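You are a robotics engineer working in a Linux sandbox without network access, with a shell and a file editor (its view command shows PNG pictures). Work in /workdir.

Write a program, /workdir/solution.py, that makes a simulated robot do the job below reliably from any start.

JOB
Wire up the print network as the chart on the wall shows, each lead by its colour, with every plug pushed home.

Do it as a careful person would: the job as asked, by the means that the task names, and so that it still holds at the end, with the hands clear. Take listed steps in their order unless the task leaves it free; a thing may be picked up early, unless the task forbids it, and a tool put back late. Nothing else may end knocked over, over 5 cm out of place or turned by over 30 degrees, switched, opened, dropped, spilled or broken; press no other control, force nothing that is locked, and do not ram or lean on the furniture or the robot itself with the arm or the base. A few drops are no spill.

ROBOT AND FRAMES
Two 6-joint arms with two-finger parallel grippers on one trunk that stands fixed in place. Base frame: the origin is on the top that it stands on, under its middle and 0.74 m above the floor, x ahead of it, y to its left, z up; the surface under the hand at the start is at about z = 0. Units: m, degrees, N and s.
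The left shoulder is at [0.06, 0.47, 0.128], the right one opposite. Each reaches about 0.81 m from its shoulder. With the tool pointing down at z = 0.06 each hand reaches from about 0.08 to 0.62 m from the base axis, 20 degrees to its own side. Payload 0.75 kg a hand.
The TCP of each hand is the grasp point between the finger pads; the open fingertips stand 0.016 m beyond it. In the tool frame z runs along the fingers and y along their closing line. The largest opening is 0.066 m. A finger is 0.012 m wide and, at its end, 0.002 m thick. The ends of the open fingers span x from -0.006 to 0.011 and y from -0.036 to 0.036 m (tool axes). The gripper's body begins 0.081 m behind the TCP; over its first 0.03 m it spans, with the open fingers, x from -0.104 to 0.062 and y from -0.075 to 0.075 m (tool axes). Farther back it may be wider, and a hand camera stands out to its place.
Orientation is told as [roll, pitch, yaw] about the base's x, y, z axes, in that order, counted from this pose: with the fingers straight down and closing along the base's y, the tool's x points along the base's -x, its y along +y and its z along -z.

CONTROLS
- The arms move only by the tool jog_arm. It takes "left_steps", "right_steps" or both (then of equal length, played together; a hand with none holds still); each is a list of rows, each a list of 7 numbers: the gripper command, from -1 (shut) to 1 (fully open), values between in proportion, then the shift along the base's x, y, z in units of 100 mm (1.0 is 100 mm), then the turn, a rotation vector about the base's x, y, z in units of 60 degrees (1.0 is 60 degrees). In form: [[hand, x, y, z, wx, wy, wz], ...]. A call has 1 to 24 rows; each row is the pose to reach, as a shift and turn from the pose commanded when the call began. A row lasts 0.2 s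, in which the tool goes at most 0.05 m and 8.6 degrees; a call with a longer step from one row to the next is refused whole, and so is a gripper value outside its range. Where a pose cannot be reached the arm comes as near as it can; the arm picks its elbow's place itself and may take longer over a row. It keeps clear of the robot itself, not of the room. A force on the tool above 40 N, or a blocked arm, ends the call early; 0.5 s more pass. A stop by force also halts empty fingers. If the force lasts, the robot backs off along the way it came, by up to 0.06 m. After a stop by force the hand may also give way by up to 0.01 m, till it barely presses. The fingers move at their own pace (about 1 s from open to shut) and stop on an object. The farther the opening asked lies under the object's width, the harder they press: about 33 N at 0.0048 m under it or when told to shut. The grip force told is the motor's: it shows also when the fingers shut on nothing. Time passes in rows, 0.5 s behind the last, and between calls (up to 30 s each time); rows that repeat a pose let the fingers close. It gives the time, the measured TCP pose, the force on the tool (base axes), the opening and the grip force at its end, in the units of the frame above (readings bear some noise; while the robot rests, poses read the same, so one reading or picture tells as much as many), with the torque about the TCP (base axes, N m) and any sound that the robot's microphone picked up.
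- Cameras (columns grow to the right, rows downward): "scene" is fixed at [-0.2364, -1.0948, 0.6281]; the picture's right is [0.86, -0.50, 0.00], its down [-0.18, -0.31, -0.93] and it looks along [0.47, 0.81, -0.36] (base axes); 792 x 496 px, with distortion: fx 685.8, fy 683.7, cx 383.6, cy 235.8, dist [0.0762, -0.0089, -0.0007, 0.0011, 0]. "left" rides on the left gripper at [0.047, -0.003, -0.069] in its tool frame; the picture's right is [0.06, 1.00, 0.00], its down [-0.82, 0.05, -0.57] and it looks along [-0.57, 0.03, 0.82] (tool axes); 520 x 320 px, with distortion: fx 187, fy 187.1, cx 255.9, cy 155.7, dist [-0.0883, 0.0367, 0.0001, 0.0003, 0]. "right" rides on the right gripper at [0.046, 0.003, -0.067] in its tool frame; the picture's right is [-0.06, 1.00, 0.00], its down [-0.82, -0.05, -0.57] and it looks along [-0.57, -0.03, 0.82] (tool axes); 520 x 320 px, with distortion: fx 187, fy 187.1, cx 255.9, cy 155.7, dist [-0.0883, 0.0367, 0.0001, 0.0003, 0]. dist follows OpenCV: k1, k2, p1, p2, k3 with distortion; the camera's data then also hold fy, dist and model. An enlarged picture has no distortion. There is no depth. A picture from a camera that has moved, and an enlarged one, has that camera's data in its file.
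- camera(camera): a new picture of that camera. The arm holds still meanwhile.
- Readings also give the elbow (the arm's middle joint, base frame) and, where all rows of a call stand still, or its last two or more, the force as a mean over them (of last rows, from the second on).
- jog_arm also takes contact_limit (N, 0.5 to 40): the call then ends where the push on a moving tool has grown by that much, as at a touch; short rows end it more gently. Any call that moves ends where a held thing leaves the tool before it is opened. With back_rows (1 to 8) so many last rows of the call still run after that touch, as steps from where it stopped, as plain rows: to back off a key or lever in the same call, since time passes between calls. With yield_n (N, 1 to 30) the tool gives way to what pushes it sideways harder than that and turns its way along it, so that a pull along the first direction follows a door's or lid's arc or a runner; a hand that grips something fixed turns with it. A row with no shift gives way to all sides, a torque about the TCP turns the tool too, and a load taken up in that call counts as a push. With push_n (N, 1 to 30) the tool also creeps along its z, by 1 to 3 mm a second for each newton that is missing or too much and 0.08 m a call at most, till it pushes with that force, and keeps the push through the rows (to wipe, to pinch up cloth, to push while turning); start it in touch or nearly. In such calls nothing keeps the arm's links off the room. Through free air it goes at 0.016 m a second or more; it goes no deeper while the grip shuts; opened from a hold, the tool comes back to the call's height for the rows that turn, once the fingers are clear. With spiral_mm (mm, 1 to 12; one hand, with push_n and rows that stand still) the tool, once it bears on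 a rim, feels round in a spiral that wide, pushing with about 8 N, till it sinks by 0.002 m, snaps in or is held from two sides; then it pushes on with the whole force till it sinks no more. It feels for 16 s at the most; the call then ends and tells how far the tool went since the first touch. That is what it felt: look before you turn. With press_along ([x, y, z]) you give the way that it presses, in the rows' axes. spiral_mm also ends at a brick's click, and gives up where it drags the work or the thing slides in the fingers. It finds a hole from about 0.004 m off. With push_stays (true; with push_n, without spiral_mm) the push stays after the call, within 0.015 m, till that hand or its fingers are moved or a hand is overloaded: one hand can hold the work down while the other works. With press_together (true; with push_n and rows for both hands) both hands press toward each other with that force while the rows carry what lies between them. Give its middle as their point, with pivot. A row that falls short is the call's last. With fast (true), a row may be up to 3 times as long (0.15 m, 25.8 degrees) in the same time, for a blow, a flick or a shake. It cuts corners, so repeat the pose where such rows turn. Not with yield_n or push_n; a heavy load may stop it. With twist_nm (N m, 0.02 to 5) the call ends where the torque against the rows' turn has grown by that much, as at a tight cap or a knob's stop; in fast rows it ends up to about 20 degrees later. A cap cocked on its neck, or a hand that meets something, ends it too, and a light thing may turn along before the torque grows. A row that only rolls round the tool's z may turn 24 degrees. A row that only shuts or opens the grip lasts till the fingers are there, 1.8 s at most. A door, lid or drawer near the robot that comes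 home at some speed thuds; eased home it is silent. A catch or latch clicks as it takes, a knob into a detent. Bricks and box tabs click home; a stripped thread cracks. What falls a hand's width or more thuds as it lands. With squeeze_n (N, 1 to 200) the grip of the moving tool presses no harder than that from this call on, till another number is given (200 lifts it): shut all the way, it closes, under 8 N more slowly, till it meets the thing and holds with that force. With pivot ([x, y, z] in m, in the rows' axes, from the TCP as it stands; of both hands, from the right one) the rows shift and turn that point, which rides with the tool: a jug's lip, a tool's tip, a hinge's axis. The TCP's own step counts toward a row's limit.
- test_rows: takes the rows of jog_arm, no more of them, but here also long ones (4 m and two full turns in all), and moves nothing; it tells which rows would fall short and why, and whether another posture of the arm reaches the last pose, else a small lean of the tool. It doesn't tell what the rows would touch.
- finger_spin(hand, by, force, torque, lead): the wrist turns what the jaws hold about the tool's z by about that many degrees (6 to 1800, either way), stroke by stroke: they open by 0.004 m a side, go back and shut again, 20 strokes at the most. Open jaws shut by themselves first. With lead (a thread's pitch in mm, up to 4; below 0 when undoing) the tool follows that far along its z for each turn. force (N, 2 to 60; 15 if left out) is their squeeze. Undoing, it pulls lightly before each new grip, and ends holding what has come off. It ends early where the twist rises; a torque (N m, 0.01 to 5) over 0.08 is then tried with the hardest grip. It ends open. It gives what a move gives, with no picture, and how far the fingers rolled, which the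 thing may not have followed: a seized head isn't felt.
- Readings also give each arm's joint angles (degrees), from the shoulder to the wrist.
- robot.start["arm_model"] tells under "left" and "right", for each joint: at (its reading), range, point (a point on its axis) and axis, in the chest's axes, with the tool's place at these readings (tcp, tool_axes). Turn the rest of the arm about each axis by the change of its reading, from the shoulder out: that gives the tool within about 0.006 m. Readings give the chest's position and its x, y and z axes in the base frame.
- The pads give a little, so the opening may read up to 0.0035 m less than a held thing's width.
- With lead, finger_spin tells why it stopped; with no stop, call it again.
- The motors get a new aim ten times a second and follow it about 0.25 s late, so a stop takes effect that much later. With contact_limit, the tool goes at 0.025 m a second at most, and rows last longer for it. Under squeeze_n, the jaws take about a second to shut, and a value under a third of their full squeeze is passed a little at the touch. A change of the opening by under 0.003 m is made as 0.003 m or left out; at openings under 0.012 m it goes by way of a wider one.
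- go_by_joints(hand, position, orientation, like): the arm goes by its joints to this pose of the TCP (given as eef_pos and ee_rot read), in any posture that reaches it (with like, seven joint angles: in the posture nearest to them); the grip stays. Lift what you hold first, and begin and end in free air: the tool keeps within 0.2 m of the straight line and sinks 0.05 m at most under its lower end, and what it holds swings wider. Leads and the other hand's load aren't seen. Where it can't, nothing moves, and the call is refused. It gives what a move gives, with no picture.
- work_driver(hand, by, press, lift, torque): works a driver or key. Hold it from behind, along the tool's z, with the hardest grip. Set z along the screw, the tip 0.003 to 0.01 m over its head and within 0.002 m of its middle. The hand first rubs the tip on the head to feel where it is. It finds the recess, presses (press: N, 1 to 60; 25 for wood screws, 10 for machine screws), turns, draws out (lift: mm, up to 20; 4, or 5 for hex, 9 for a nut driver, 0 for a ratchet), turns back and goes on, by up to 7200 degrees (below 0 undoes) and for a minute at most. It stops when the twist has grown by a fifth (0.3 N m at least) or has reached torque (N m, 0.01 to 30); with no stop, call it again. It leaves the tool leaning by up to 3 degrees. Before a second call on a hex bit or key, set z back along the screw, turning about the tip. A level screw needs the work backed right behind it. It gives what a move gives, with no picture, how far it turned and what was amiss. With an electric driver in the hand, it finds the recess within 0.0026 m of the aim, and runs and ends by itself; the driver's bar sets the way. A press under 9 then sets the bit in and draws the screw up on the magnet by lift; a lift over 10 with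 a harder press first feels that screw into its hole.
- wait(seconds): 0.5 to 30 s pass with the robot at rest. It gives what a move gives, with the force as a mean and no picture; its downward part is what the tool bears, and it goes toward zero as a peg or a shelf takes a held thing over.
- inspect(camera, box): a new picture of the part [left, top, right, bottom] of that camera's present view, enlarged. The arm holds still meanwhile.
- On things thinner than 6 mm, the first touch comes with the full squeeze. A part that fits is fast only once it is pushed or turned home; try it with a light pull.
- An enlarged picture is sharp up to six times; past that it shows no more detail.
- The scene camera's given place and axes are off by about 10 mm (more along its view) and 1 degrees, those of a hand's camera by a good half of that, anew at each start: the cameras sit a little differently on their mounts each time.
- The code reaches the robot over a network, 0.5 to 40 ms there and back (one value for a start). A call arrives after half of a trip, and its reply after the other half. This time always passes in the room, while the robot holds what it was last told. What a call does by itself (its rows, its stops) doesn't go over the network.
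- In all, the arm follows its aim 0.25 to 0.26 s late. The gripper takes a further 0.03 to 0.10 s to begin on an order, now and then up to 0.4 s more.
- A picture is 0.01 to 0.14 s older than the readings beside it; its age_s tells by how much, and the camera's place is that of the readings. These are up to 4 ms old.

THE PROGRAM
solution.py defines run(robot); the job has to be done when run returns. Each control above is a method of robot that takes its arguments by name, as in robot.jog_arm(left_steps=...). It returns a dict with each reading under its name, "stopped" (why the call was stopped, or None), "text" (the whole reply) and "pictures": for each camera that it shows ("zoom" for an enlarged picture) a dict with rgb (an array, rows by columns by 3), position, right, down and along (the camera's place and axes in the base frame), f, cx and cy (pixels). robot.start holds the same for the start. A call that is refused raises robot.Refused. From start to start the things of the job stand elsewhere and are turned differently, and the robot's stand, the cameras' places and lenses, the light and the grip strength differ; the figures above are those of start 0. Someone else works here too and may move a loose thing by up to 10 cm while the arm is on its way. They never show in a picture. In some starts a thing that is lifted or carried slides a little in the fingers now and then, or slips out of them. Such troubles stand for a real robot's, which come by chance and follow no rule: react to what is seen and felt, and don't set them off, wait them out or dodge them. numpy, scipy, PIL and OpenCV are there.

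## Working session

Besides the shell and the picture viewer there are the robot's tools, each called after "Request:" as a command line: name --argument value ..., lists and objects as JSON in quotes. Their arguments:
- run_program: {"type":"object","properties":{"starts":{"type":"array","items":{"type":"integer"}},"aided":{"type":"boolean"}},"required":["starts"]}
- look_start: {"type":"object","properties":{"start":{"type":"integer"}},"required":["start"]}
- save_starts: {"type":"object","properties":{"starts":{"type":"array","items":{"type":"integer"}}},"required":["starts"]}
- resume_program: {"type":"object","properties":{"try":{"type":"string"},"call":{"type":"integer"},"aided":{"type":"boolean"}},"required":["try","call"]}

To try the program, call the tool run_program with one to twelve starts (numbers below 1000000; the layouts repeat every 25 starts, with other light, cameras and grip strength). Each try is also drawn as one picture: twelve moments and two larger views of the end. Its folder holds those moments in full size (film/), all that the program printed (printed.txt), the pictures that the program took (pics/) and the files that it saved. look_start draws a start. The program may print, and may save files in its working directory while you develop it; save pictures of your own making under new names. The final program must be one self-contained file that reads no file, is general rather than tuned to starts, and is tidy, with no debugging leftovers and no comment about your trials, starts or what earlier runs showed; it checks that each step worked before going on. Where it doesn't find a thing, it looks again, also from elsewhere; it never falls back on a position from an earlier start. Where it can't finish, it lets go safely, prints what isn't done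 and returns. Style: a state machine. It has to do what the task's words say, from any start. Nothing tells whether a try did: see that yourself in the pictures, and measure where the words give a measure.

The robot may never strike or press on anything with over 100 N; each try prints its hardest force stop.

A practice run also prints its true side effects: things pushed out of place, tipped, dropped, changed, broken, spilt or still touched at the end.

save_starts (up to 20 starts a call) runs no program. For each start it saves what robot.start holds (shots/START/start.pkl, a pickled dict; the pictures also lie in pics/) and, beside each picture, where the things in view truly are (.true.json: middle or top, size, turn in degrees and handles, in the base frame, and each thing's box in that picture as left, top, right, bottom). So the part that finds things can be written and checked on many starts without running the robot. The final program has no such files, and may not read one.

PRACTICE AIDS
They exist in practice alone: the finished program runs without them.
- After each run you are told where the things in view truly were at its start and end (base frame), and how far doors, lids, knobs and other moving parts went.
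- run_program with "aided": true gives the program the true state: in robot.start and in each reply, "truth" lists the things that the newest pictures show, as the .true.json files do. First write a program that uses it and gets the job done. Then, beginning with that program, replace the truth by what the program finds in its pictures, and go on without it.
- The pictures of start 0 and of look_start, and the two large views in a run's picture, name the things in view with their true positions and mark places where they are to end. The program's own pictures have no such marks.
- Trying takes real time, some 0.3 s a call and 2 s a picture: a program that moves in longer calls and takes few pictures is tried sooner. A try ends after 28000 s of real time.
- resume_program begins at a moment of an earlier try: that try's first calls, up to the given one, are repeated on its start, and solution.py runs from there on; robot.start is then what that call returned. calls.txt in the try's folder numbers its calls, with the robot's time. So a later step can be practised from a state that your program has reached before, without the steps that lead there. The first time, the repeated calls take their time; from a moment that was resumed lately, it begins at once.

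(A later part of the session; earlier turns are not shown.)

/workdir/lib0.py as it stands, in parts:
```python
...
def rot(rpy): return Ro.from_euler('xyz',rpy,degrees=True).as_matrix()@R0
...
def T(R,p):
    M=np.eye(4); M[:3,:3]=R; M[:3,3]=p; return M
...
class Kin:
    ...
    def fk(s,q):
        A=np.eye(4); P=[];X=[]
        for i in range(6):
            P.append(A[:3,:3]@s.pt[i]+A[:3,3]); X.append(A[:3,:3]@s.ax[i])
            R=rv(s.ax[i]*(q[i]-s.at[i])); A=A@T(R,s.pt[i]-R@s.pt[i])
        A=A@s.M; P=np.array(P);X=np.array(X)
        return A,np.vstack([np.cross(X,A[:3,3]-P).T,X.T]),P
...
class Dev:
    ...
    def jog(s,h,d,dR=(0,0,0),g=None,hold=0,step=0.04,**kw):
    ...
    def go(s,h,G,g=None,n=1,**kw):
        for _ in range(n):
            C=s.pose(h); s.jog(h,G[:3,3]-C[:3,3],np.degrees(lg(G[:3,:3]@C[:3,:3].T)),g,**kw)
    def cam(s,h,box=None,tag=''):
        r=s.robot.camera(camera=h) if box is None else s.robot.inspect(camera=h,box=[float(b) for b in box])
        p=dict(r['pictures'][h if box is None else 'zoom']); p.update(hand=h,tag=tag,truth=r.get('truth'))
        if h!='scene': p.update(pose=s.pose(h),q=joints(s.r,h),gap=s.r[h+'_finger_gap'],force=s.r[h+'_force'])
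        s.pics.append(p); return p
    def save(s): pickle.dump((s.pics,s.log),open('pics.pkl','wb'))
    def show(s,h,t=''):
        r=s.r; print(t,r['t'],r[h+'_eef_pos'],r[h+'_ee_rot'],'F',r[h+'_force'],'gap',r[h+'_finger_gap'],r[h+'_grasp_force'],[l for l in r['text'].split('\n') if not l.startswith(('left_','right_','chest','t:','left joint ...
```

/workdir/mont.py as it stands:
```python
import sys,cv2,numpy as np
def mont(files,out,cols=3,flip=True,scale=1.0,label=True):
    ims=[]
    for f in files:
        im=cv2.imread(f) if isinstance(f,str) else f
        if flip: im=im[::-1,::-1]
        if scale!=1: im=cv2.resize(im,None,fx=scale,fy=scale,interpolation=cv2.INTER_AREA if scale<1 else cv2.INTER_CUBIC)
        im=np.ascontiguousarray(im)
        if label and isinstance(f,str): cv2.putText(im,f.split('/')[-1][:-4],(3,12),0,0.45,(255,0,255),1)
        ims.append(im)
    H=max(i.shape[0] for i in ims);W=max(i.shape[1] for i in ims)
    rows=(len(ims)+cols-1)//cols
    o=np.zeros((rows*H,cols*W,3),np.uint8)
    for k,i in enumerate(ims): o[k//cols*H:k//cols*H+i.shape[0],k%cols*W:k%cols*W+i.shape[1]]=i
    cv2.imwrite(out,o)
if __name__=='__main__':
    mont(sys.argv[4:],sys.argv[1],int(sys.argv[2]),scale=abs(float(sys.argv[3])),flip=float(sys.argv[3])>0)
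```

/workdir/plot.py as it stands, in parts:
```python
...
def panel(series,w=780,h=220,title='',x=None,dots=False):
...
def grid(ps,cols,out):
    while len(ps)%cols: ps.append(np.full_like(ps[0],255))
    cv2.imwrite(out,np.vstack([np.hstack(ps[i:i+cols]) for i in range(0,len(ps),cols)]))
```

View /workdir/v/a.png

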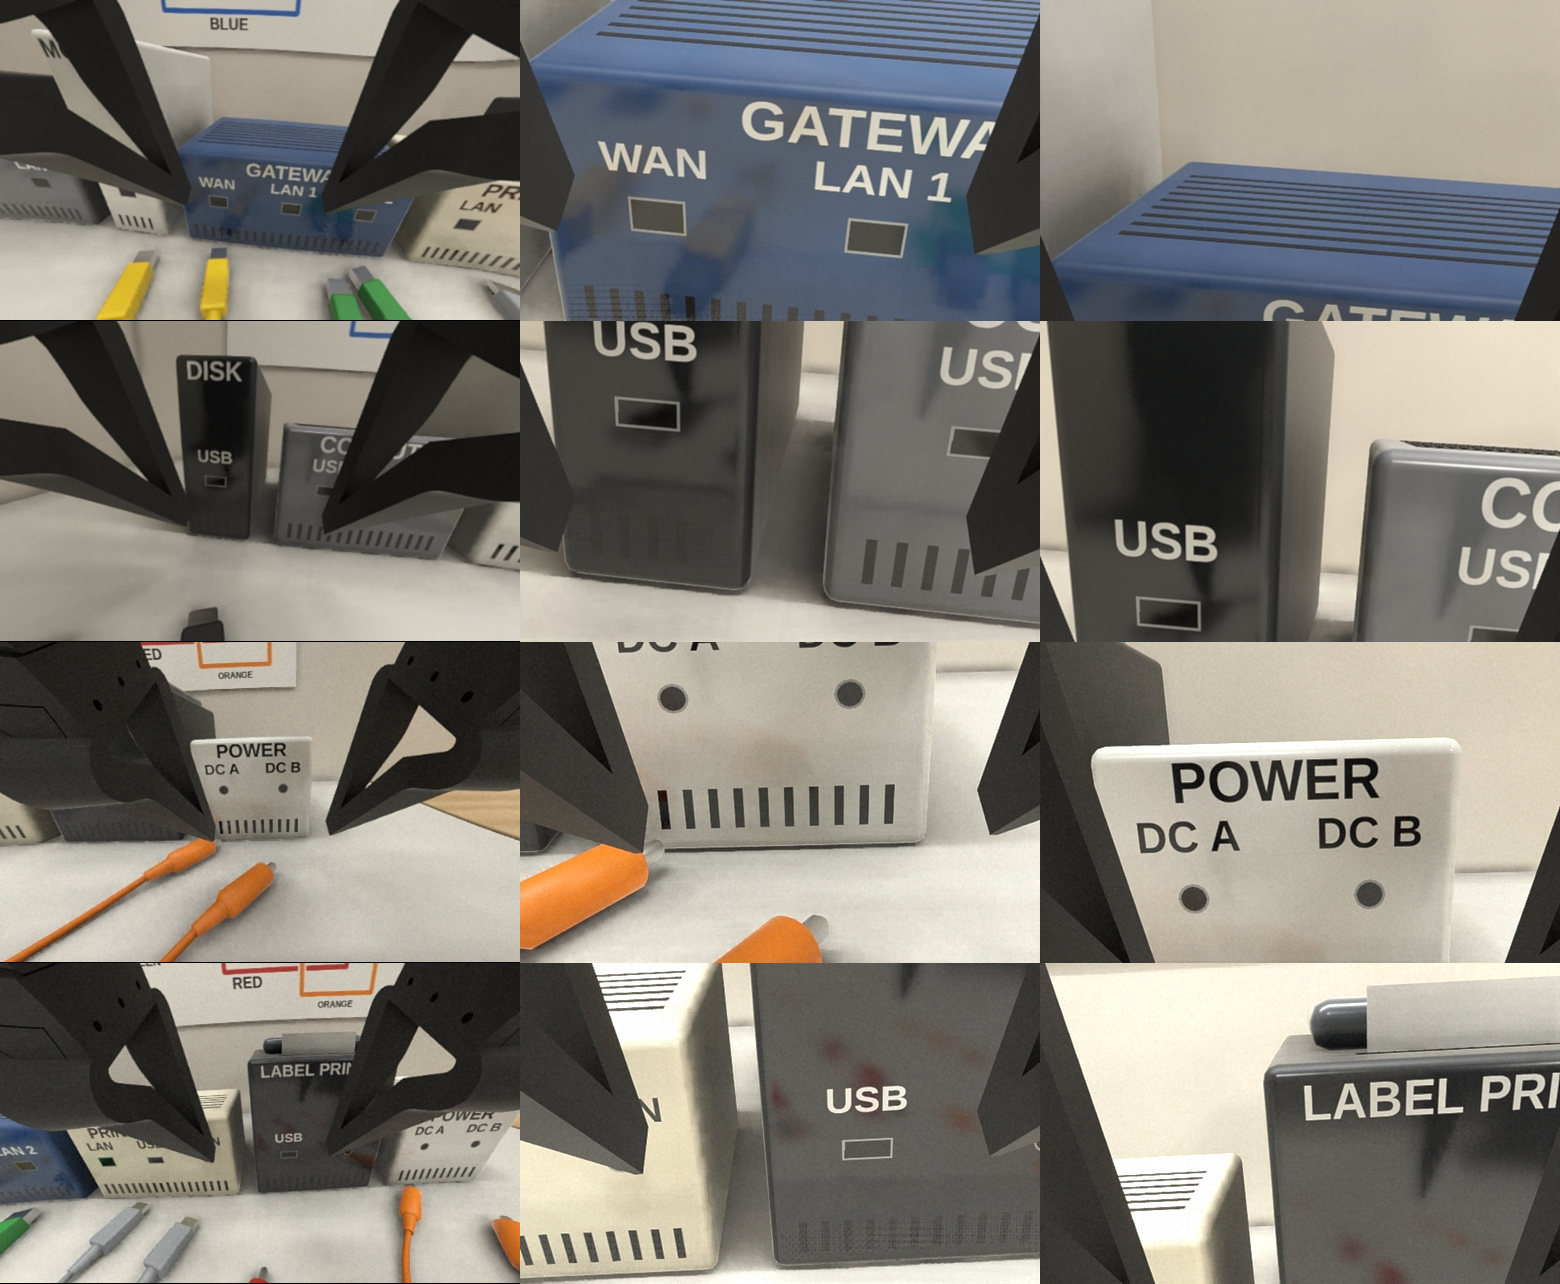

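```bash
cd /workdir; cat > ba.py <<'E'
from lib0 import *
import cv2
from scipy.optimize import least_squares
from scipy.sparse import lil_matrix
P,L=pickle.load(open('runs/005_start0/pics.pkl','rb'))
def camT(p): return T(Ro.from_matrix(np.c_[p['right'],p['down'],p['along']]).as_matrix(),p['position'])
def norm(p,uv):
    K=np.array([[p['f'],0,p['cx']],[0,p.get('fy',p['f']),p['cy']],[0,0,1]])
    return cv2.undistortPoints(uv.reshape(-1,1,2).astype(np.float64),K,np.array(p.get('dist',np.zeros(5)),float)).reshape(-1,2)
X0=0.44
# rectify every zoom to the plane x=X0, SIFT there
res=0.0002
V=[]
sift=cv2.SIFT_create(contrastThreshold=0.03)
for i,p in enumerate(P):
    if 'dist' in p: continue
    C=camT(p); y0=C[1,3]+0.08
    ys=y0-np.arange(800)*res; zs=0.16-np.arange(900)*res
    W=np.stack([np.full((900,800),X0),*np.meshgrid(ys,zs)],-1)
    c=(W-C[:3,3])@C[:3,:3]; u=(c[...,0]/c[...,2]*p['f']+p['cx']).astype(np.float32); v=(c[...,1]/c[...,2]*p['f']+p['cy']).astype(np.float32)
    g=cv2.remap(cv2.cvtColor(p['rgb'],cv2.COLOR_RGB2GRAY),u,v,cv2.INTER_LINEAR,borderMode=cv2.BORDER_REPLICATE)
    m=((u>8)&(u<511)&(v>8)&(v<312)).astype(np.uint8)
    kp=sift.detect(g,m); 
    for k in kp: k.angle=0
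    kp=list({(round(k.pt[0],1),round(k.pt[1],1)):k for k in kp if 4<k.size<22}.values())
    if len(kp)<5: continue
    kp,de=sift.compute(g,kp); pt=np.array([k.pt for k in kp])
    Wk=np.c_[np.full(len(pt),X0),y0-pt[:,0]*res,0.16-pt[:,1]*res]; c=(Wk-C[:3,3])@C[:3,:3]
    V.append(dict(i=i,pose=i//3,n=c[:,:2]/c[:,2:],W=Wk,de=de))
par={}
def find(a):
    while par.setdefault(a,a)!=a: a=par[a]
    return a
bf=cv2.BFMatcher(crossCheck=True)
for a in range(len(V)):
    for b in range(a):
        A,B=V[a],V[b]
        if abs(A['W'][:,1].mean()-B['W'][:,1].mean())>0.11: continue
        ms=[m for m in bf.match(A['de'],B['de']) if m.distance<200 and 0.001<1 and np.linalg.norm(A['W'][m.queryIdx]-B['W'][m.trainIdx])<0.035]
        if len(ms)<10: continue
        pa=np.array([A['W'][m.queryIdx,1:] for m in ms])*1e3; pb=np.array([B['W'][m.trainIdx,1:] for m in ms])*1e3
        H,inl=cv2.findHomography(pa,pb,cv2.RANSAC,0.25)
        if H is None or inl.sum()<12: continue
        if np.abs((pa-pb)[inl[:,0]>0]-(A['W'][0,1]*0)).max()>30: continue
        for m,k in zip(ms,inl[:,0]):
            if k: par[find((a,m.queryIdx))]=find((b,m.trainIdx))
tr={}
for k in list(par): tr.setdefault(find(k),[]).append(k)
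tr=[t for t in tr.values() if len({a for a,_ in t})==len(t) and len({V[a]['pose'] for a,_ in t})>=3]
print(len(tr))
ob=np.array([(j,V[a]['pose'],*V[a]['n'][k]) for j,t in enumerate(tr) for a,k in t])
X=np.array([np.mean([V[a]['W'][k] for a,k in t],0) for t in tr])
C0=np.array([camT(P[3*i]) for i in range(len(P)//3)]); nc=len(C0)
pj=ob[:,0].astype(int);pc=ob[:,1].astype(int)
def un(x):
    d=x[:nc*6].reshape(-1,6); return Ro.from_rotvec(d[:,3:]).as_matrix()@C0[:,:3,:3],C0[:,:3,3]+d[:,:3],x[nc*6:].reshape(-1,3),d
def f(x):
    R,t,Xx,d=un(x); c=np.einsum('ni,nij->nj',Xx[pj]-t[pc],R[pc])
    return np.r_[((c[:,:2]/c[:,2:]-ob[:,2:])*556/0.4).ravel(),(d/np.r_[[0.02]*3,[0.2]*3]).ravel()]
S=lil_matrix((len(ob)*2+nc*6,nc*6+X.size),dtype=int)
for n in range(len(ob)):
    S[2*n:2*n+2,pc[n]*6:pc[n]*6+6]=1; S[2*n:2*n+2,nc*6+pj[n]*3:nc*6+pj[n]*3+3]=1
for n in range(nc*6): S[len(ob)*2+n,n]=1
x=np.r_[np.zeros(nc*6),X.ravel()]
from scipy.optimize._numdiff import approx_derivative,group_columns
import scipy.sparse as sp, scipy.sparse.linalg as sl
G=group_columns(S)
for it in range(40):
    r=f(x); J=approx_derivative(f,x,sparsity=(S,G),abs_step=1e-7,method='2-point')
    w=1/(1+(r/max(2,60*0.7**it))**2); w[len(ob)*2:]=1
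    A=(J.T@sp.diags(w)@J); A=A+sp.diags(A.diagonal()*1e-4*0.6**it+1e-3)
    x=x-sl.spsolve(A.tocsc(),J.T@(w*r))
print(np.median(np.abs(r[:len(ob)*2]))*0.4,np.mean(np.abs(r[:len(ob)*2])>5))
R,t,X,d=un(x)
pickle.dump((R,t,X,d,ob,r),open('ba.pkl','wb'))
np.set_printoptions(precision=1,suppress=True)
for i in range(0,nc,2): print(i,np.bincount(pc,minlength=nc)[i],C0[i,:3,3]*1e3,d[i,:3]*1e3,np.degrees(d[i,3:]))
from plot import *
k=np.abs(X[:,0]-np.median(X[:,0]))<0.03
grid([panel([X[k,0]],x=-X[k,1],dots=True,w=1500,h=300),panel([X[k,2]],x=-X[k,1],dots=True,w=1500,h=300)],1,'v/a.png')
E
time python3 ba.py
```

```text
556
0.10388619846360658 0.0
0 157 [303.4  -0.4 112. ] [14.8 -4.3 -1.9] [0.  0.2 3.3]
2 91 [299.   31.9  63.5] [14.2 -2.8 -2.8] [-0.1 -0.1  3.5]
4 81 [303.9  64.5 129.2] [12.1 -2.9 -1.2] [-0.1 -0.   3.3]
6 28 [296.8  99.1  67.3] [12.3 -1.5 -2.7] [-0.2 -0.7  3.3]
8 24 [302.4 134.3 126.1] [10.4 -0.4 -0.4] [-0.5  0.1  2.9]
10 0 [295.9 170.1  70. ] [0. 0. 0.] [0. 0. 0.]
12 57 [303.1 203.  124.3] [-1.7 -0.6 -1. ] [0.  0.3 0.6]
14 62 [297.1 242.7  72. ] [-0.2  0.4 -0.6] [ 0.1 -0.4  0.3]
16 98 [304.8 275.5 125.7] [-0.2 -0.5 -0. ] [-0.2  0.3  0. ]
18 34 [296.2 308.8  72.3] [1.7 0.1 0. ] [-0.3 -0.6  0.2]
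20 21 [304.3 344.1 124.7] [-1.2 -0.8 -0.4] [-0.1  0.2 -0.2]
22 17 [298.4 381.2  73.9] [ 0.8  0.5 -0.1] [-0.  -0.2  0.4]
24 54 [ 300.7 -436.5  121.6] [ 3.8 -2.1  0.4] [ 0.3 -0.6  3. ]
26 57 [ 297.5 -402.2   74.9] [-1.   0.3 -0.8] [0.7 0.1 3.3]
28 79 [ 302.6 -368.1  123.6] [ 0.4 -0.1  1.2] [ 0.7 -0.2  3.1]
30 31 [ 294.3 -333.4   73.7] [-4.   0.2 -1. ] [0.6 0.4 3.3]
32 41 [ 303.4 -295.4  124.9] [-2.8  0.9  1.3] [ 0.8 -0.1  3.1]
34 25 [ 297.2 -263.9   75.5] [-5.   1.8 -0.5] [0.5 0.5 3. ]
36 44 [ 301.8 -227.7  127.1] [-4.2  0.4  1.9] [0.7 0.1 3.6]
38 45 [ 297.7 -193.5   74.1] [-6.5  1.3 -0.6] [0.3 0.3 3.3]
40 99 [ 304.1 -158.5  127. ] [-5.6  1.5  2.3] [0.5 0.1 3.5]
42 102 [ 296.3 -122.6   73. ] [-7.   2.   0.6] [0.3 0.6 3.3]
44 85 [303.7 -86.5 129.1] [-6.4  1.5  3.2] [0.6 0.4 3.6]
46 47 [296.7 -52.9  74.5] [-8.6  1.7  0.4] [ 0.2 -0.   3.7]
48 39 [300.2 -17.8 131.4] [-9.6  0.5  3.8] [ 0.7 -0.1  4.3]
50 84 [295.   15.7  72.2] [-11.1   0.9   1.3] [ 0.3 -0.1  4.5]
real	0m13.662s
user	0m12.298s
sys	0m2.911s
```

View /workdir/v/a.png

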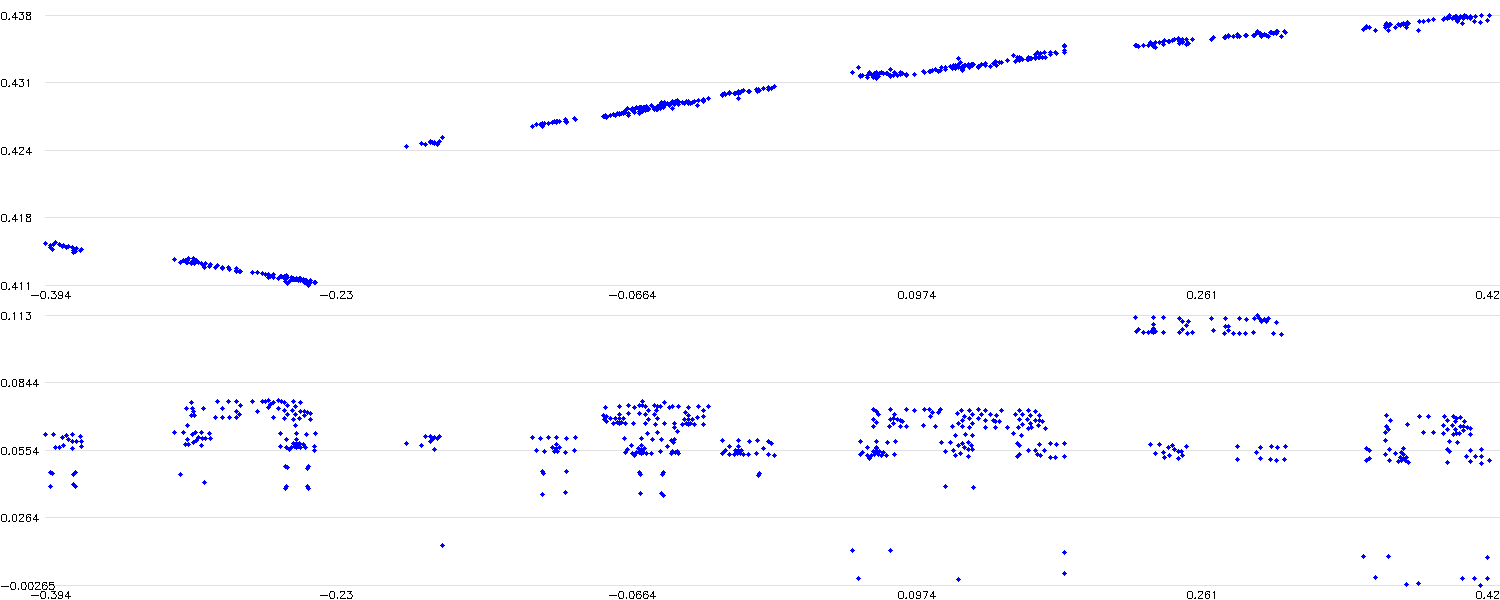

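```bash
cd /workdir; cat > ba2.py <<'E'
from lib0 import *
import cv2
import scipy.sparse as sp, scipy.sparse.linalg as sl
from scipy.optimize._numdiff import approx_derivative,group_columns
P,L=pickle.load(open('runs/005_start0/pics.pkl','rb'))
R,t,X,d,ob,r=pickle.load(open('ba.pkl','rb'))
start=pickle.load(open('shots/0/start.pkl','rb')); K={h:Kin(start,h) for h in ('left','right')}
def camT(p): return T(Ro.from_matrix(np.c_[p['right'],p['down'],p['along']]).as_matrix(),p['position'])
nc=len(P)//3
C0=np.array([camT(P[3*i]) for i in range(nc)]); H=np.array([P[3*i]['hand']=='right' for i in range(nc)]).astype(int)
B=[]
for i in range(nc):
    p=P[3*i]; A,J,pts=K[p['hand']].fk(p['q']); ax=J[3:].T
    Jc=np.vstack([np.cross(ax,C0[i,:3,3]-pts).T,ax.T])
    M=np.zeros((6,6)); M[:3,:3]=C0[i,:3,:3]; M[3:,3:]=C0[i,:3,:3]
    B.append(np.c_[Jc,M])
B=np.array(B)
pj=ob[:,0].astype(int);pc=ob[:,1].astype(int)
def un(x):
    e=x[:24].reshape(2,12); d0=x[26:26+nc*6].reshape(-1,6); d=d0+np.einsum('nij,nj->ni',B,e[H])
    Y=x[26+nc*6:].reshape(-1,2)
    return Ro.from_rotvec(d[:,3:]).as_matrix()@C0[:,:3,:3],C0[:,:3,3]+d[:,:3],np.c_[x[24]+0*x[25]*Y[:,0],Y],d0
def f(x):
    R,t,Xx,d=un(x); c=np.einsum('ni,nij->nj',Xx[pj]-t[pc],R[pc])
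    return np.r_[((c[:,:2]/c[:,2:]-ob[:,2:])*556/0.2).ravel(),(d/np.r_[[0.0007]*3,[0.004]*3]).ravel(),x[:24]/np.tile([0.03]*6+[0.004]*3+[0.008]*3,2)]
x=np.r_[np.zeros(24),0.43,0,np.zeros(nc*6),X[:,1:].ravel()]
S=sp.lil_matrix((len(f(x)),len(x)),dtype=int); S[:,:26]=1
for n in range(len(ob)):
    S[2*n:2*n+2,26+pc[n]*6:26+pc[n]*6+6]=1; S[2*n:2*n+2,26+nc*6+pj[n]*2:26+nc*6+pj[n]*2+2]=1
for n in range(nc*6): S[len(ob)*2+n,26+n]=1
G=group_columns(S)
for it in range(20):
    r=f(x); J=approx_derivative(f,x,sparsity=(S,G),abs_step=1e-7,method='2-point')
    w=1/(1+(r/max(2,200*0.6**it))**2); w[len(ob)*2:]=1
    A=(J.T@sp.diags(w)@J); A=A+sp.diags(A.diagonal()*1e-5*0.5**it+1e-3)
    x=x-sl.spsolve(A.tocsc(),J.T@(w*r))
np.set_printoptions(precision=2,suppress=True,linewidth=150)
print(np.median(np.abs(r[:len(ob)*2]))*0.2)
R,t,X,d=un(x); print(x[24],d[:,:3].std(0)*1e3,np.degrees(d[:,3:].std(0)))
for e in x[:24].reshape(2,12): print(np.degrees(e[:6]),e[6:9]*1e3,np.degrees(e[9:]))
res=0.0001
ys=0.42-np.arange(8800)*res; zs=0.135-np.arange(1500)*res
acc=np.zeros((1500,8800),np.float32); ww=np.zeros_like(acc)
cnt=np.bincount(pc,minlength=nc)
for i,p in enumerate(P):
    if 'dist' in p or cnt[i//3]<12: continue
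    c0=int(np.clip((0.42-t[i//3][1]-0.08)/res,0,7200)); sl_=slice(c0,c0+1600)
    W=np.stack([np.full((1500,1600),x[24]),*np.meshgrid(ys[sl_],zs)],-1).astype(np.float32)
    c=(W-t[i//3].astype(np.float32))@R[i//3].astype(np.float32); u=(c[...,0]/c[...,2]*p['f']+p['cx']).astype(np.float32); v=(c[...,1]/c[...,2]*p['f']+p['cy']).astype(np.float32)
    g=cv2.remap(cv2.cvtColor(p['rgb'],cv2.COLOR_RGB2GRAY),u,v,cv2.INTER_CUBIC).astype(np.float32)
    n=c[...,0]/c[...,2]+(0.02 if H[i//3] else -0.02)*0
    w=np.clip(np.minimum(np.minimum(u,519-u),np.minimum(v,320-v))/40,0,1)*np.clip((0.33-np.abs(n))/0.2,0,1)
    acc[:,sl_]+=g*w; ww[:,sl_]+=w
M=(acc/np.maximum(ww,1e-6)).astype(np.uint8); cv2.imwrite('mosaic.png',M)
pickle.dump((R,t,x[24]),open('ba2.pkl','wb'))
s=cv2.resize(M,None,fx=0.36,fy=0.36,interpolation=cv2.INTER_AREA)
cv2.imwrite('v/a.png',np.vstack([s[:,:1584],s[:,1584:]]))
E
time python3 ba2.py
```

```text
0.10457372466627209
0.4237728905047695 [0.19 0.23 0.3 ] [0.07 0.12 0.09]
[-0.7   0.04 -0.66  1.17  0.31  0.27] [-2.38  0.82  6.26] [-0.06  0.08  0.06]
[ 0.02 -0.35  0.48  0.91 -1.57 -2.48] [  2.17   1.43 -13.25] [ 0.29 -0.17 -0.37]
real	0m6.750s
user	0m6.715s
sys	0m0.835s
```

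View /workdir/v/a.png

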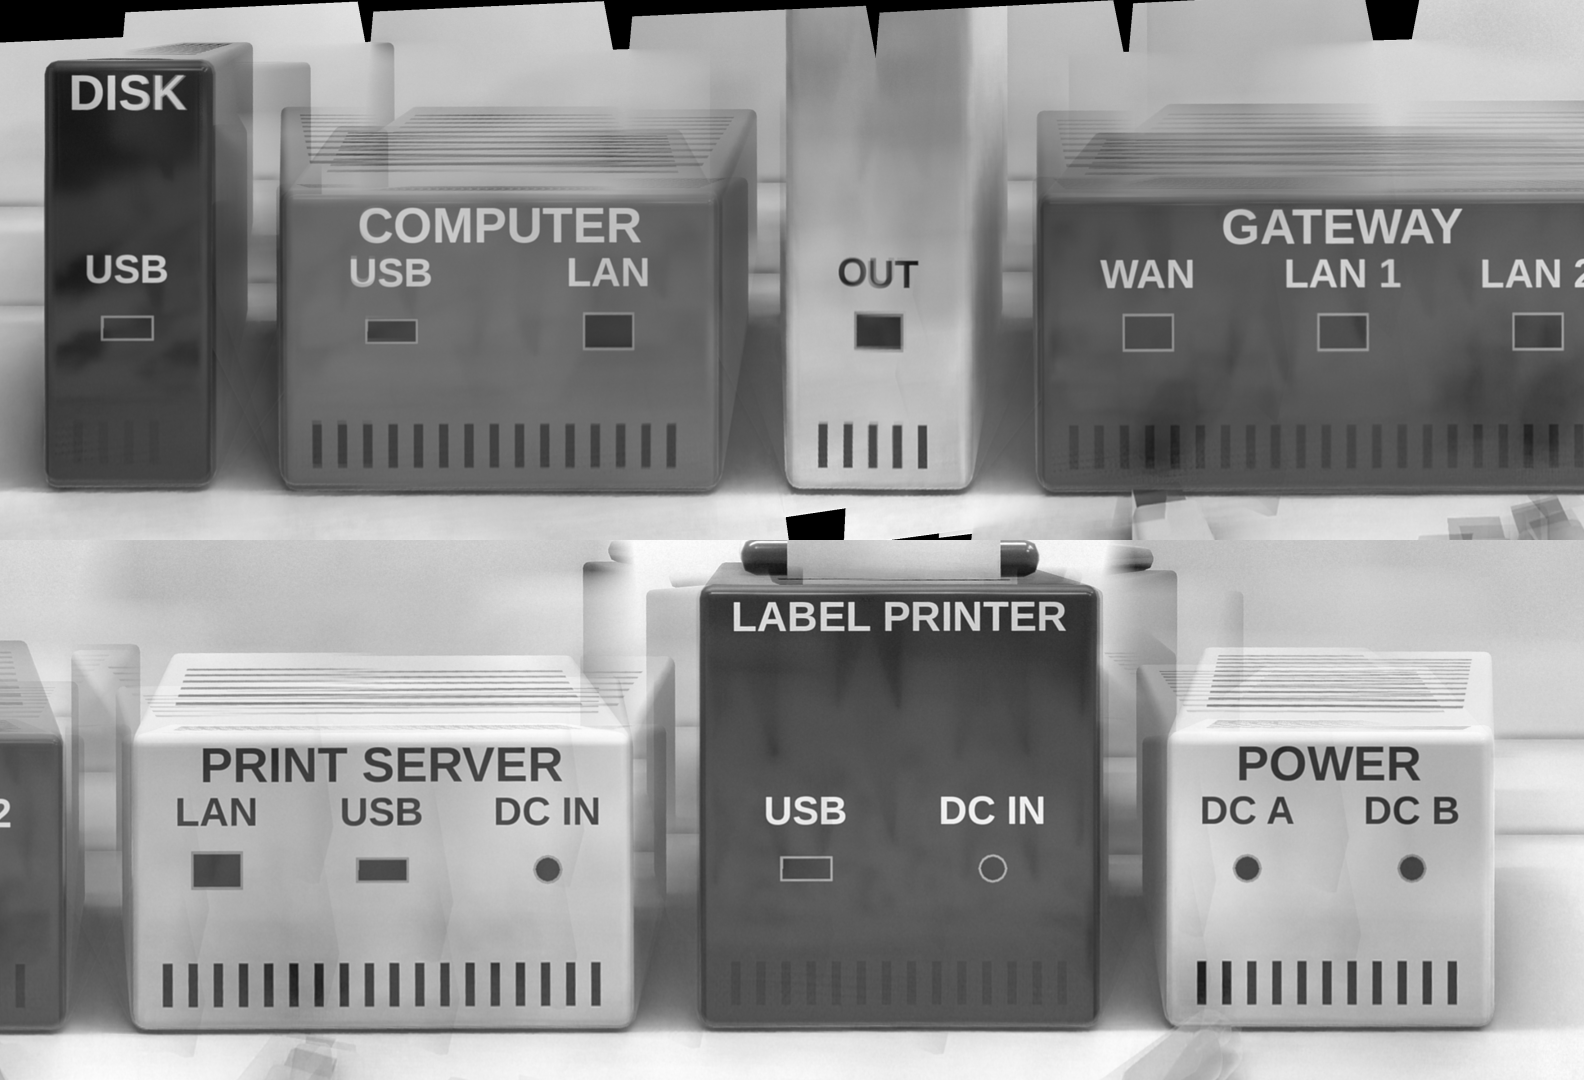

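```bash
cd /workdir; cat > meas.py <<'E'
import cv2,numpy as np,pickle
M=cv2.imread('mosaic.png',0).astype(np.float32)
k=1/0.36
def px(x,y,row): return (x+row*1584)*k,(y-row*540)*k
Y=lambda u:420-u*0.1; Z=lambda v:135-v*0.1
np.set_printoptions(precision=2,suppress=True,linewidth=160)
labels=[('DISK',127,93,0,70,24),('USB',127,269,0,50,20),('COMPUTER',500,225,0,150,22),('USB',390,273,0,50,20),('LAN',608,273,0,50,20),('OUT',878,274,0,50,20),
('GATEWAY',1342,227,0,130,22),('WAN',1147,274,0,55,20),('LAN 1',1343,274,0,68,20),('LAN 2',1538,273,0,68,20),('PRINT SERVER',382,765,1,190,22),('LAN',217,812,1,50,20),('USB',381,812,1,50,20),('DC IN',547,812,1,62,20),
('LABEL PRINTER',899,617,1,175,20),('USB',805,811,1,50,20),('DC IN',992,811,1,62,20),('POWER',1329,764,1,100,22),('DC A',1247,811,1,56,20),('DC B',1412,811,1,56,20)]
out=[]
for t,x,y,row,hw,hh in labels:
    u,v=px(x,y,row); u0,u1,v0,v1=int(u-hw*k),int(u+hw*k),int(v-hh*k),int(v+hh*k)
    c=M[v0:v1,u0:u1]; bg=np.median(np.r_[c[:6],c[-6:]],0); bg=cv2.GaussianBlur(bg[None],(0,0),8)
    d=c-bg; s=1 if d.max()>-d.min() else -1; d=d*s
    pk=cv2.dilate(cv2.GaussianBlur(d,(0,0),2).max(0)[None],np.ones((1,61))); d=np.clip(d/cv2.GaussianBlur(pk,(0,0),15),0,1)
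    n,lab,st,ce=cv2.connectedComponentsWithStats((d>0.5).astype(np.uint8)); o=[i for i in np.argsort(st[:,0]) if i and st[i,4]>200]
    l=st[o[0],0]+u0-0.5; r=st[o[-1],0]+st[o[-1],2]+u0-0.5
    top=np.median(st[o,1])+v0-0.5; bot=np.median(st[o,1]+st[o,3])+v0-0.5
    print(f'{t:14s} n={len(o)} left {Y(l):.2f} right {Y(r):.2f} mid {Y((l+r)/2):.2f} w {(r-l)*.1:.2f} top {Z(top):.2f} bot {Z(bot):.2f} h {(bot-top)*.1:.2f}')
    out.append((t,d,u0,v0,lab,st,o))
pickle.dump(out,open('labels.pkl','wb'))
def cross(p):
    g=np.gradient(cv2.GaussianBlur(p[None].astype(np.float32),(0,0),1)[0]); a=np.abs(g)
    I=[i for i in range(1,len(p)-1) if a[i]>a[i-1] and a[i]>=a[i+1] and a[i]>0.25*a.max()]
    return np.array([i+0.5*(a[i-1]-a[i+1])/(a[i-1]-2*a[i]+a[i+1]) for i in I])
for x,y,row in [(127,328,0),(391,331,0),(608,331,0),(878,331,0),(1148,332,0),(1343,332,0),(1538,331,0),(217,871,1),(382,870,1),(548,869,1),(806,869,1),(992,869,1),(1247,869,1),(1412,869,1)]:
    u,v=map(int,px(x,y,row)); a=Y(u-100+cross(M[v-5:v+5,u-100:u+100].mean(0))); b=Z(v-80+cross(M[v-80:v+80,u-5:u+5].mean(1)))
    print('sock',round((a[0]+a[-1])/2,2),round((b[0]+b[-1])/2,2),a-(a[0]+a[-1])/2,b-(b[0]+b[-1])/2)
for x0,x1,y,row in [(60,180,443,0),(300,690,445,0),(805,940,446,0),(1060,1625,447,0),(150,615,985,1),(720,1080,984,1),(1185,1470,983,1)]:
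    u0,v=map(int,px(x0,y,row)); u1=int(px(x1,y,row)[0]); p=M[v-40:v+40,u0:u1].mean(0); 
    best=max(((abs(np.sum((p-p.mean())*np.exp(2j*np.pi*np.arange(len(p))/T))),T) for T in np.arange(68,73,0.02)))
    a=Y(u0+cross(p)); 
    cols=M[v-100:v+100,u0:u1]; b=Z(v-100+cross(cols[:,p<np.percentile(p,25)].mean(1)-cols[:,p>np.percentile(p,60)].mean(1)))
    print('vent pitch',best[1],len(a),a[:4],a[-2:],b)
for y,row in ((400,0),(920,1)):
    v=int(px(0,y,row)[1]); print(Y(cross(M[v-10:v+10].mean(0))))
for x,row in ((127,0),(500,0),(870,0),(1250,0),(300,1),(900,1),(1330,1)):
    u=int(px(x,0,row)[0]); print(Z(cross(M[:,u-100:u+100].mean(1))))
E
python3 meas.py
```

```text
DISK           n=4 left 400.15 right 368.45 mid 384.30 w 31.70 top 114.15 bot 104.55 h 9.60
USB            n=3 left 395.85 right 373.65 mid 384.75 w 22.20 top 64.15 bot 56.35 h 7.80
COMPUTER       n=8 left 320.15 right 242.15 mid 281.15 w 78.00 top 77.25 bot 67.65 h 9.60
USB            n=3 left 322.65 right 300.35 mid 311.50 w 22.30 top 63.15 bot 55.35 h 7.80
LAN            n=3 left 262.05 right 240.15 mid 251.10 w 21.90 top 63.35 bot 55.55 h 7.80
OUT            n=3 left 187.05 right 165.05 mid 176.05 w 22.00 top 63.15 bot 55.15 h 8.00
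GATEWAY        n=7 left 80.25 right 13.95 mid 47.10 w 66.30 top 76.95 bot 67.35 h 9.60
WAN            n=3 left 114.35 right 88.75 mid 101.55 w 25.60 top 62.85 bot 55.05 h 7.80
LAN 1          n=4 left 62.65 right 31.05 mid 46.85 w 31.60 top 63.00 bot 55.20 h 7.80
LAN 2          n=4 left 8.25 right -22.85 mid -7.30 w 31.10 top 63.00 bot 55.20 h 7.80
PRINT SERVER   n=11 left -76.35 right -175.95 mid -126.15 w 99.60 top 77.35 bot 67.85 h 9.50
LAN            n=3 left -69.25 right -90.85 mid -80.05 w 21.60 top 63.35 bot 55.65 h 7.70
USB            n=3 left -114.95 right -137.05 mid -126.00 w 22.10 top 63.35 bot 55.65 h 7.70
DC IN          n=4 left -157.75 right -186.15 mid -171.95 w 28.40 top 63.55 bot 55.95 h 7.60
LABEL PRINTER  n=12 left -223.75 right -315.95 mid -269.85 w 92.20 top 117.85 bot 109.75 h 8.10
USB            n=3 left -232.75 right -254.75 mid -243.75 w 22.00 top 63.65 bot 55.95 h 7.70
DC IN          n=4 left -281.35 right -309.75 mid -295.55 w 28.40 top 63.75 bot 56.15 h 7.60
POWER          n=5 left -364.25 right -414.35 mid -389.30 w 50.10 top 77.65 bot 68.25 h 9.40
DC A           n=3 left -353.95 right -379.15 mid -366.55 w 25.20 top 63.75 bot 56.25 h 7.50
DC B           n=3 left -399.45 right -424.95 mid -412.20 w 25.50 top 63.75 bot 56.15 h 7.60
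sock 384.66 43.87 [ 7.38  6.61 -6.7  -7.38] [ 3.5   2.84 -2.82 -3.5 ]
sock 311.29 42.96 [ 7.3   6.61 -6.72 -7.3 ] [ 3.45  2.86 -2.84 -3.45]
sock 250.99 43.04 [ 7.14  6.51 -6.54 -7.14] [ 5.28  4.53 -4.51 -5.28]
sock 175.94 42.94 [ 6.85  6.12 -6.07 -6.85] [ 5.75  4.92  4.07 -4.05 -4.91 -5.75]
sock 101.06 42.64 [ 7.16  6.54 -6.53 -7.16] [ 5.29  4.52 -4.52 -5.29]
sock 46.96 42.79 [ 7.17  6.51 -6.53 -7.17] [ 5.31  4.55 -4.52 -5.31]
sock -7.21 42.95 [ 7.15  6.51 -6.53 -7.15] [ 5.28  4.55 -4.51 -5.28]
sock -80.25 43.22 [ 7.24  6.49 -6.48 -7.24] [ 5.41  4.52 -4.53 -5.41]
sock -126.2 43.35 [ 7.4   6.58 -6.65 -7.4 ] [ 3.56  2.84 -2.82 -3.56]
sock -172.14 43.51 [ 4.07  3.32 -3.29 -4.07] [ 4.02  3.28 -3.25 -4.02]
sock -243.95 43.73 [ 7.28  6.55 -6.66 -7.28] [ 3.45  2.86 -2.83 -3.45]
sock -295.76 43.8 [ 3.95  3.3  -3.31 -3.95] [ 3.86  3.23 -3.21 -3.86]
sock -366.41 43.83 [ 4.03  3.29 -3.27 -4.03] [ 3.97  3.25 -3.23 -3.97]
sock -412.17 43.81 [ 4.04  3.3  -3.3  -4.04] [ 3.97  3.24 -3.3  -3.97]
vent pitch 72.97999999999901 12 [402.37 400.68 399.66 398.89] [378.61 375.96] [21.18 20.04 18.46 17.92 17.14 16.61 16.19 15.37 14.86 13.41 12.26 11.36 10.29  9.19  8.27  6.28  5.54  2.31]
vent pitch 70.27999999999955 30 [333.25 330.65 326.2  323.61] [234.88 232.29] [17.25  5.14]
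vent pitch 69.25999999999975 10 [192.73 190.21 185.72 183.22] [165.05 162.52] [17.02  5.03]
vent pitch 70.11999999999958 44 [123.03 120.44 116.01 113.42] [-24.3  -26.89] [17.07  4.94]
vent pitch 69.95999999999961 36 [-65.2  -67.91 -72.33 -74.9 ] [-184.2  -186.74] [17.52  5.42]
vent pitch 69.69999999999966 30 [-223.05 -225.64 -230.04 -232.59] [-316.28 -316.83] [18.02  5.94]
vent pitch 69.61999999999968 22 [-352.51 -355.02 -359.47 -361.98] [-422.1  -424.65] [18.07  5.99]
[ 407.51  359.97  342.72  342.11  220.42  202.54  201.6   199.8   150.54  132.66  131.86  -38.39  -56.97  -58.16 -195.04 -195.99 -214.6  -216.12 -325.47
 -344.03 -345.46 -434.6  -435.04]
[ 407.56  359.98  220.43  202.76  201.58  200.7   150.    131.86  -38.38  -56.99 -195.06 -196.01 -213.57 -214.65 -216.11 -325.5  -344.03 -345.16 -434.08
 -435.07]
[131.88 124.53 118.81 118.42 118.06 114.11 104.53  64.13  57.86  56.5   47.37  46.72  41.05  40.38  -1.73]
[133.49 103.23 102.8  102.25 101.8  101.17 100.71 100.    99.52  98.71  98.2   97.34  96.82  95.78  95.21  94.02  93.4   92.11  91.39  89.98  89.18  83.31
  82.1   77.23  67.7   -2.5 ]
[133.24 131.74  63.28  62.64  55.75  47.85  47.    38.03  17.04   5.05  -0.81  -2.62  -6.41 -14.65]
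[106.25 103.54 103.08 102.39 101.89 101.12 100.61  99.76  99.18  98.19  97.58  96.47  95.85  94.7   93.97  92.61  91.81  90.28  89.37  85.79  82.61  76.82
  72.36  71.24  69.62  68.95  67.3   -2.78]
[103.71  99.37  98.87  97.82  97.28  96.11  95.54  94.27  93.68  93.29  92.92  92.29  91.65  91.15  90.74  90.    89.34  88.65  88.16  87.2   86.66  83.36
  77.27  67.85  17.45   5.36  -0.77  -2.14]
[124.12 123.73 122.8  121.12 120.59 120.09 117.81 116.49 114.09 112.74 109.81  -0.18  -1.51]
[103.05 102.63 102.1  101.67 101.1  100.66  99.98  99.56  98.82  98.16  97.69  97.25  96.57  96.13  95.7   95.18  93.76  93.09  92.59  91.91  91.21  90.2
  89.28  88.69  87.68  87.17  84.98  77.65  68.29  18.1    5.98  -0.14  -1.55]
```

```bash
cd /workdir; cat > solution.py <<'E'
import sys; sys.path.insert(0,'/workdir')
from lib0 import *
def run(robot):
    d=Dev(robot)
    d.go('left',T(rot([0,-10,0]),[0.36,0.30,0.15]))
    d.go('right',T(rot([0,-25,0]),[0.30,-0.30,0.12]))
    for h in ('left','right'):
        for g in (1,0.2,-0.25,-0.55,-1):
            d.jog(h,[0,0,0],g=g); d.show(h); d.cam(h,tag='finger'); d.cam(h,[170,80,340,185],tag='finger')
        d.jog(h,[0,0,0],g=1)
    d.go('left',T(rot([0,-10,0]),[0.36,0.42,0.15]))
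    h='right'
    for name,p,yaw in (('rj',[0.378,0.093,0.007],12),('usb',[0.379,-0.101,0.006],-16),('dc',[0.322,-0.215,0.007],-15)):
        p=np.array(p)
        for tilt,dy,back in ((-30,0,0.0),(20,0,0.0),(25,50,0),(30,90,0)):
            R=rot([0,-tilt,yaw+dy]); ax=R@np.array([-0.57,-0.03,0.82])
            G=T(R,p-ax*(0.045 if tilt<0 else 0.06))
            U=G.copy(); U[2,3]=0.10
            if tilt<0: continue
            d.go(h,U); d.go(h,G,n=2); d.cam(h,tag=name); d.cam(h,[185,110,335,202],tag=name); d.go(h,U)
    d.save()
E
```

```text
(no output)
```

Request:
run_program --starts '[0]'

```text
start 0: the program ran to its end; ended at 65 s after 89 calls; force stops 4, the hardest at 55 N; side effects: none; picture: runs/006_start0/film.png
truly, at the start (base frame, m): black usb lead middle [0.216, 0.343, 0.003]; black usb plug middle [0.313, 0.411, 0.006], turned -69.0 degrees; black usb plug middle [0.333, 0.36, 0.006], turned -69.0 degrees; blue network lead middle [0.147, 0.187, 0.003]; blue network plug middle [0.263, 0.214, 0.007], turned -90.0 degrees; blue network plug middle [0.263, 0.16, 0.007], turned -90.0 degrees; yellow network lead middle [0.258, 0.095, 0.003]; yellow network plug middle [0.367, 0.146, 0.007], turned -78.0 degrees; yellow network plug middle [0.378, 0.093, 0.007], turned -78.0 degrees; green network lead middle [0.255, -0.026, 0.004]; green network plug middle [0.363, 0.011, 0.007], turned -87.0 degrees; green network plug middle [0.374, -0.015, 0.007], turned -72.0 degrees; grey usb lead middle [0.262, -0.089, 0.003]; grey usb plug middle [0.379, -0.101, 0.006], turned -106.0 degrees; grey usb plug middle [0.362, -0.152, 0.006], turned -109.0 degrees; red power lead middle [0.203, -0.208, 0.003]
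truly, at the end (base frame, m): black usb lead middle [0.216, 0.343, 0.003]; black usb plug middle [0.313, 0.411, 0.006], turned -69.0 degrees; black usb plug middle [0.333, 0.36, 0.006], turned -69.0 degrees; blue network lead middle [0.147, 0.187, 0.003]; blue network plug middle [0.263, 0.214, 0.007], turned -90.0 degrees; blue network plug middle [0.263, 0.16, 0.007], turned -90.0 degrees; yellow network lead middle [0.258, 0.095, 0.003]; yellow network plug middle [0.367, 0.146, 0.007], turned -78.0 degrees; yellow network plug middle [0.378, 0.093, 0.007], turned -78.0 degrees; green network lead middle [0.255, -0.026, 0.004]; green network plug middle [0.363, 0.011, 0.007], turned -87.0 degrees; green network plug middle [0.374, -0.015, 0.007], turned -72.0 degrees; grey usb lead middle [0.262, -0.089, 0.003]; grey usb plug middle [0.379, -0.101, 0.006], turned -106.0 degrees; grey usb plug middle [0.362, -0.152, 0.006], turned -109.0 degrees; red power lead middle [0.203, -0.208, 0.003]
 4.0 [0.358, 0.2996, 0.1498] [-0.2, -9.4, -0.2] F [6.0, -4.4, 1.0] gap 0.0659 0.0 []
 5.2 [0.3579, 0.2997, 0.1499] [-0.2, -9.4, -0.2] F [6.5, -3.7, 1.1] gap 0.04 0.0 []
 6.2 [0.3578, 0.2998, 0.15] [-0.2, -9.5, -0.2] F [7.2, -4.7, -0.2] gap 0.025 0.2 []
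 7.2 [0.3578, 0.2998, 0.1497] [-0.2, -9.5, -0.2] F [7.4, -4.7, 2.1] gap 0.015 0.0 []
 8.6 [0.3577, 0.2999, 0.1498] [-0.2, -9.5, -0.2] F [6.4, -4.6, 0.1] gap 0.0 25.6 []
 11.0 [0.2953, -0.3005, 0.1227] [-0.1, -24.5, 0.5] F [3.1, 4.7, 0.1] gap 0.0659 0.0 []
 12.2 [0.2957, -0.2999, 0.1233] [0.2, -24.7, 0.5] F [3.7, 4.8, 1.1] gap 0.04 0.0 []
 13.2 [0.2959, -0.3002, 0.1234] [0.1, -24.8, 0.5] F [5.1, 4.8, 0.6] gap 0.025 0.0 []
 14.2 [0.2962, -0.3006, 0.1233] [0.1, -24.9, 0.3] F [2.9, 3.1, 0.1] gap 0.015 0.0 []
 15.2 [0.2965, -0.3008, 0.1234] [0.1, -25.0, 0.2] F [2.0, 3.3, 0.4] gap 0.0 25.4 []
STOP stopped in row 3 (right hand): the force on the tool passed its limit at 55 N (the readings are from after the stop); the commanded pose is now the measured one
STOP stopped in row 2 (right hand): the force on the tool passed its limit at 47 N (the readings are from after the stop); the commanded pose is now the measured one
STOP stopped in row 2 (right hand): the force on the tool passed its limit at 40 N (the readings are from after the stop); the commanded pose is now the measured one
STOP stopped in row 1 (right hand): the force on the tool passed its limit at 42 N (the readings are from after the stop); the commanded pose is now the measured one
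```

```bash
cd /workdir; python3 - <<'E'
import pickle,numpy as np
from mont import mont
P,L=pickle.load(open('runs/006_start0/pics.pkl','rb'))
for h,d,dR,r in L:
    if r['stopped']: print(r['t'],r[h+'_eef_pos'],r[h+'_ee_rot'],r[h+'_force'],r[h+'_joint angles'],d,dR)
mont([P[i]['rgb'][:,:,::-1] for i in (0,6,7,10,16,17)],'v/a.png',3)
mont([P[i]['rgb'][:,:,::-1] for i in range(21,len(P),2)],'v/b.png',3)
E
```

```text
31.2 [0.3886, 0.0439, 0.0969] [-1.7, -33.8, 102.8] [-6.4, -8.0, -0.6] [49.4, 39.9, 0.0, 61.0, 29.8, 59.5, -63.9] [ 0.0026119  -0.00240751 -0.08599155] [-1.71950436 -1.06015889 -0.01149217]
32.4 [0.3899, 0.045, 0.0952] [-2.3, -33.8, 102.6] [-6.2, -6.1, -2.0] [49.5, 40.0, 0.0, 61.1, 29.5, 58.7, -63.6] [-0.0010881  -0.00430751 -0.06439155] [-4.02101558  0.59390207  0.09884537]
47.6 [0.3652, -0.1489, 0.0657] [-0.3, -31.0, 75.7] [-1.6, -0.1, 0.0] [38.5, 10.5, 0.0, 115.3, 34.0, 33.3, -62.4] [-0.0015748  -0.00422161 -0.07819155] [-1.36809734 -0.41033286 -0.15816118]
48.7 [0.3691, -0.1455, 0.065] [-2.5, -32.8, 76.0] [-2.5, -1.7, -2.0] [38.9, 10.3, 0.0, 116.4, 36.2, 29.6, -64.6] [-0.0028748  -0.00372161 -0.03419155] [-0.89771365  0.51086985 -1.54769052]
```

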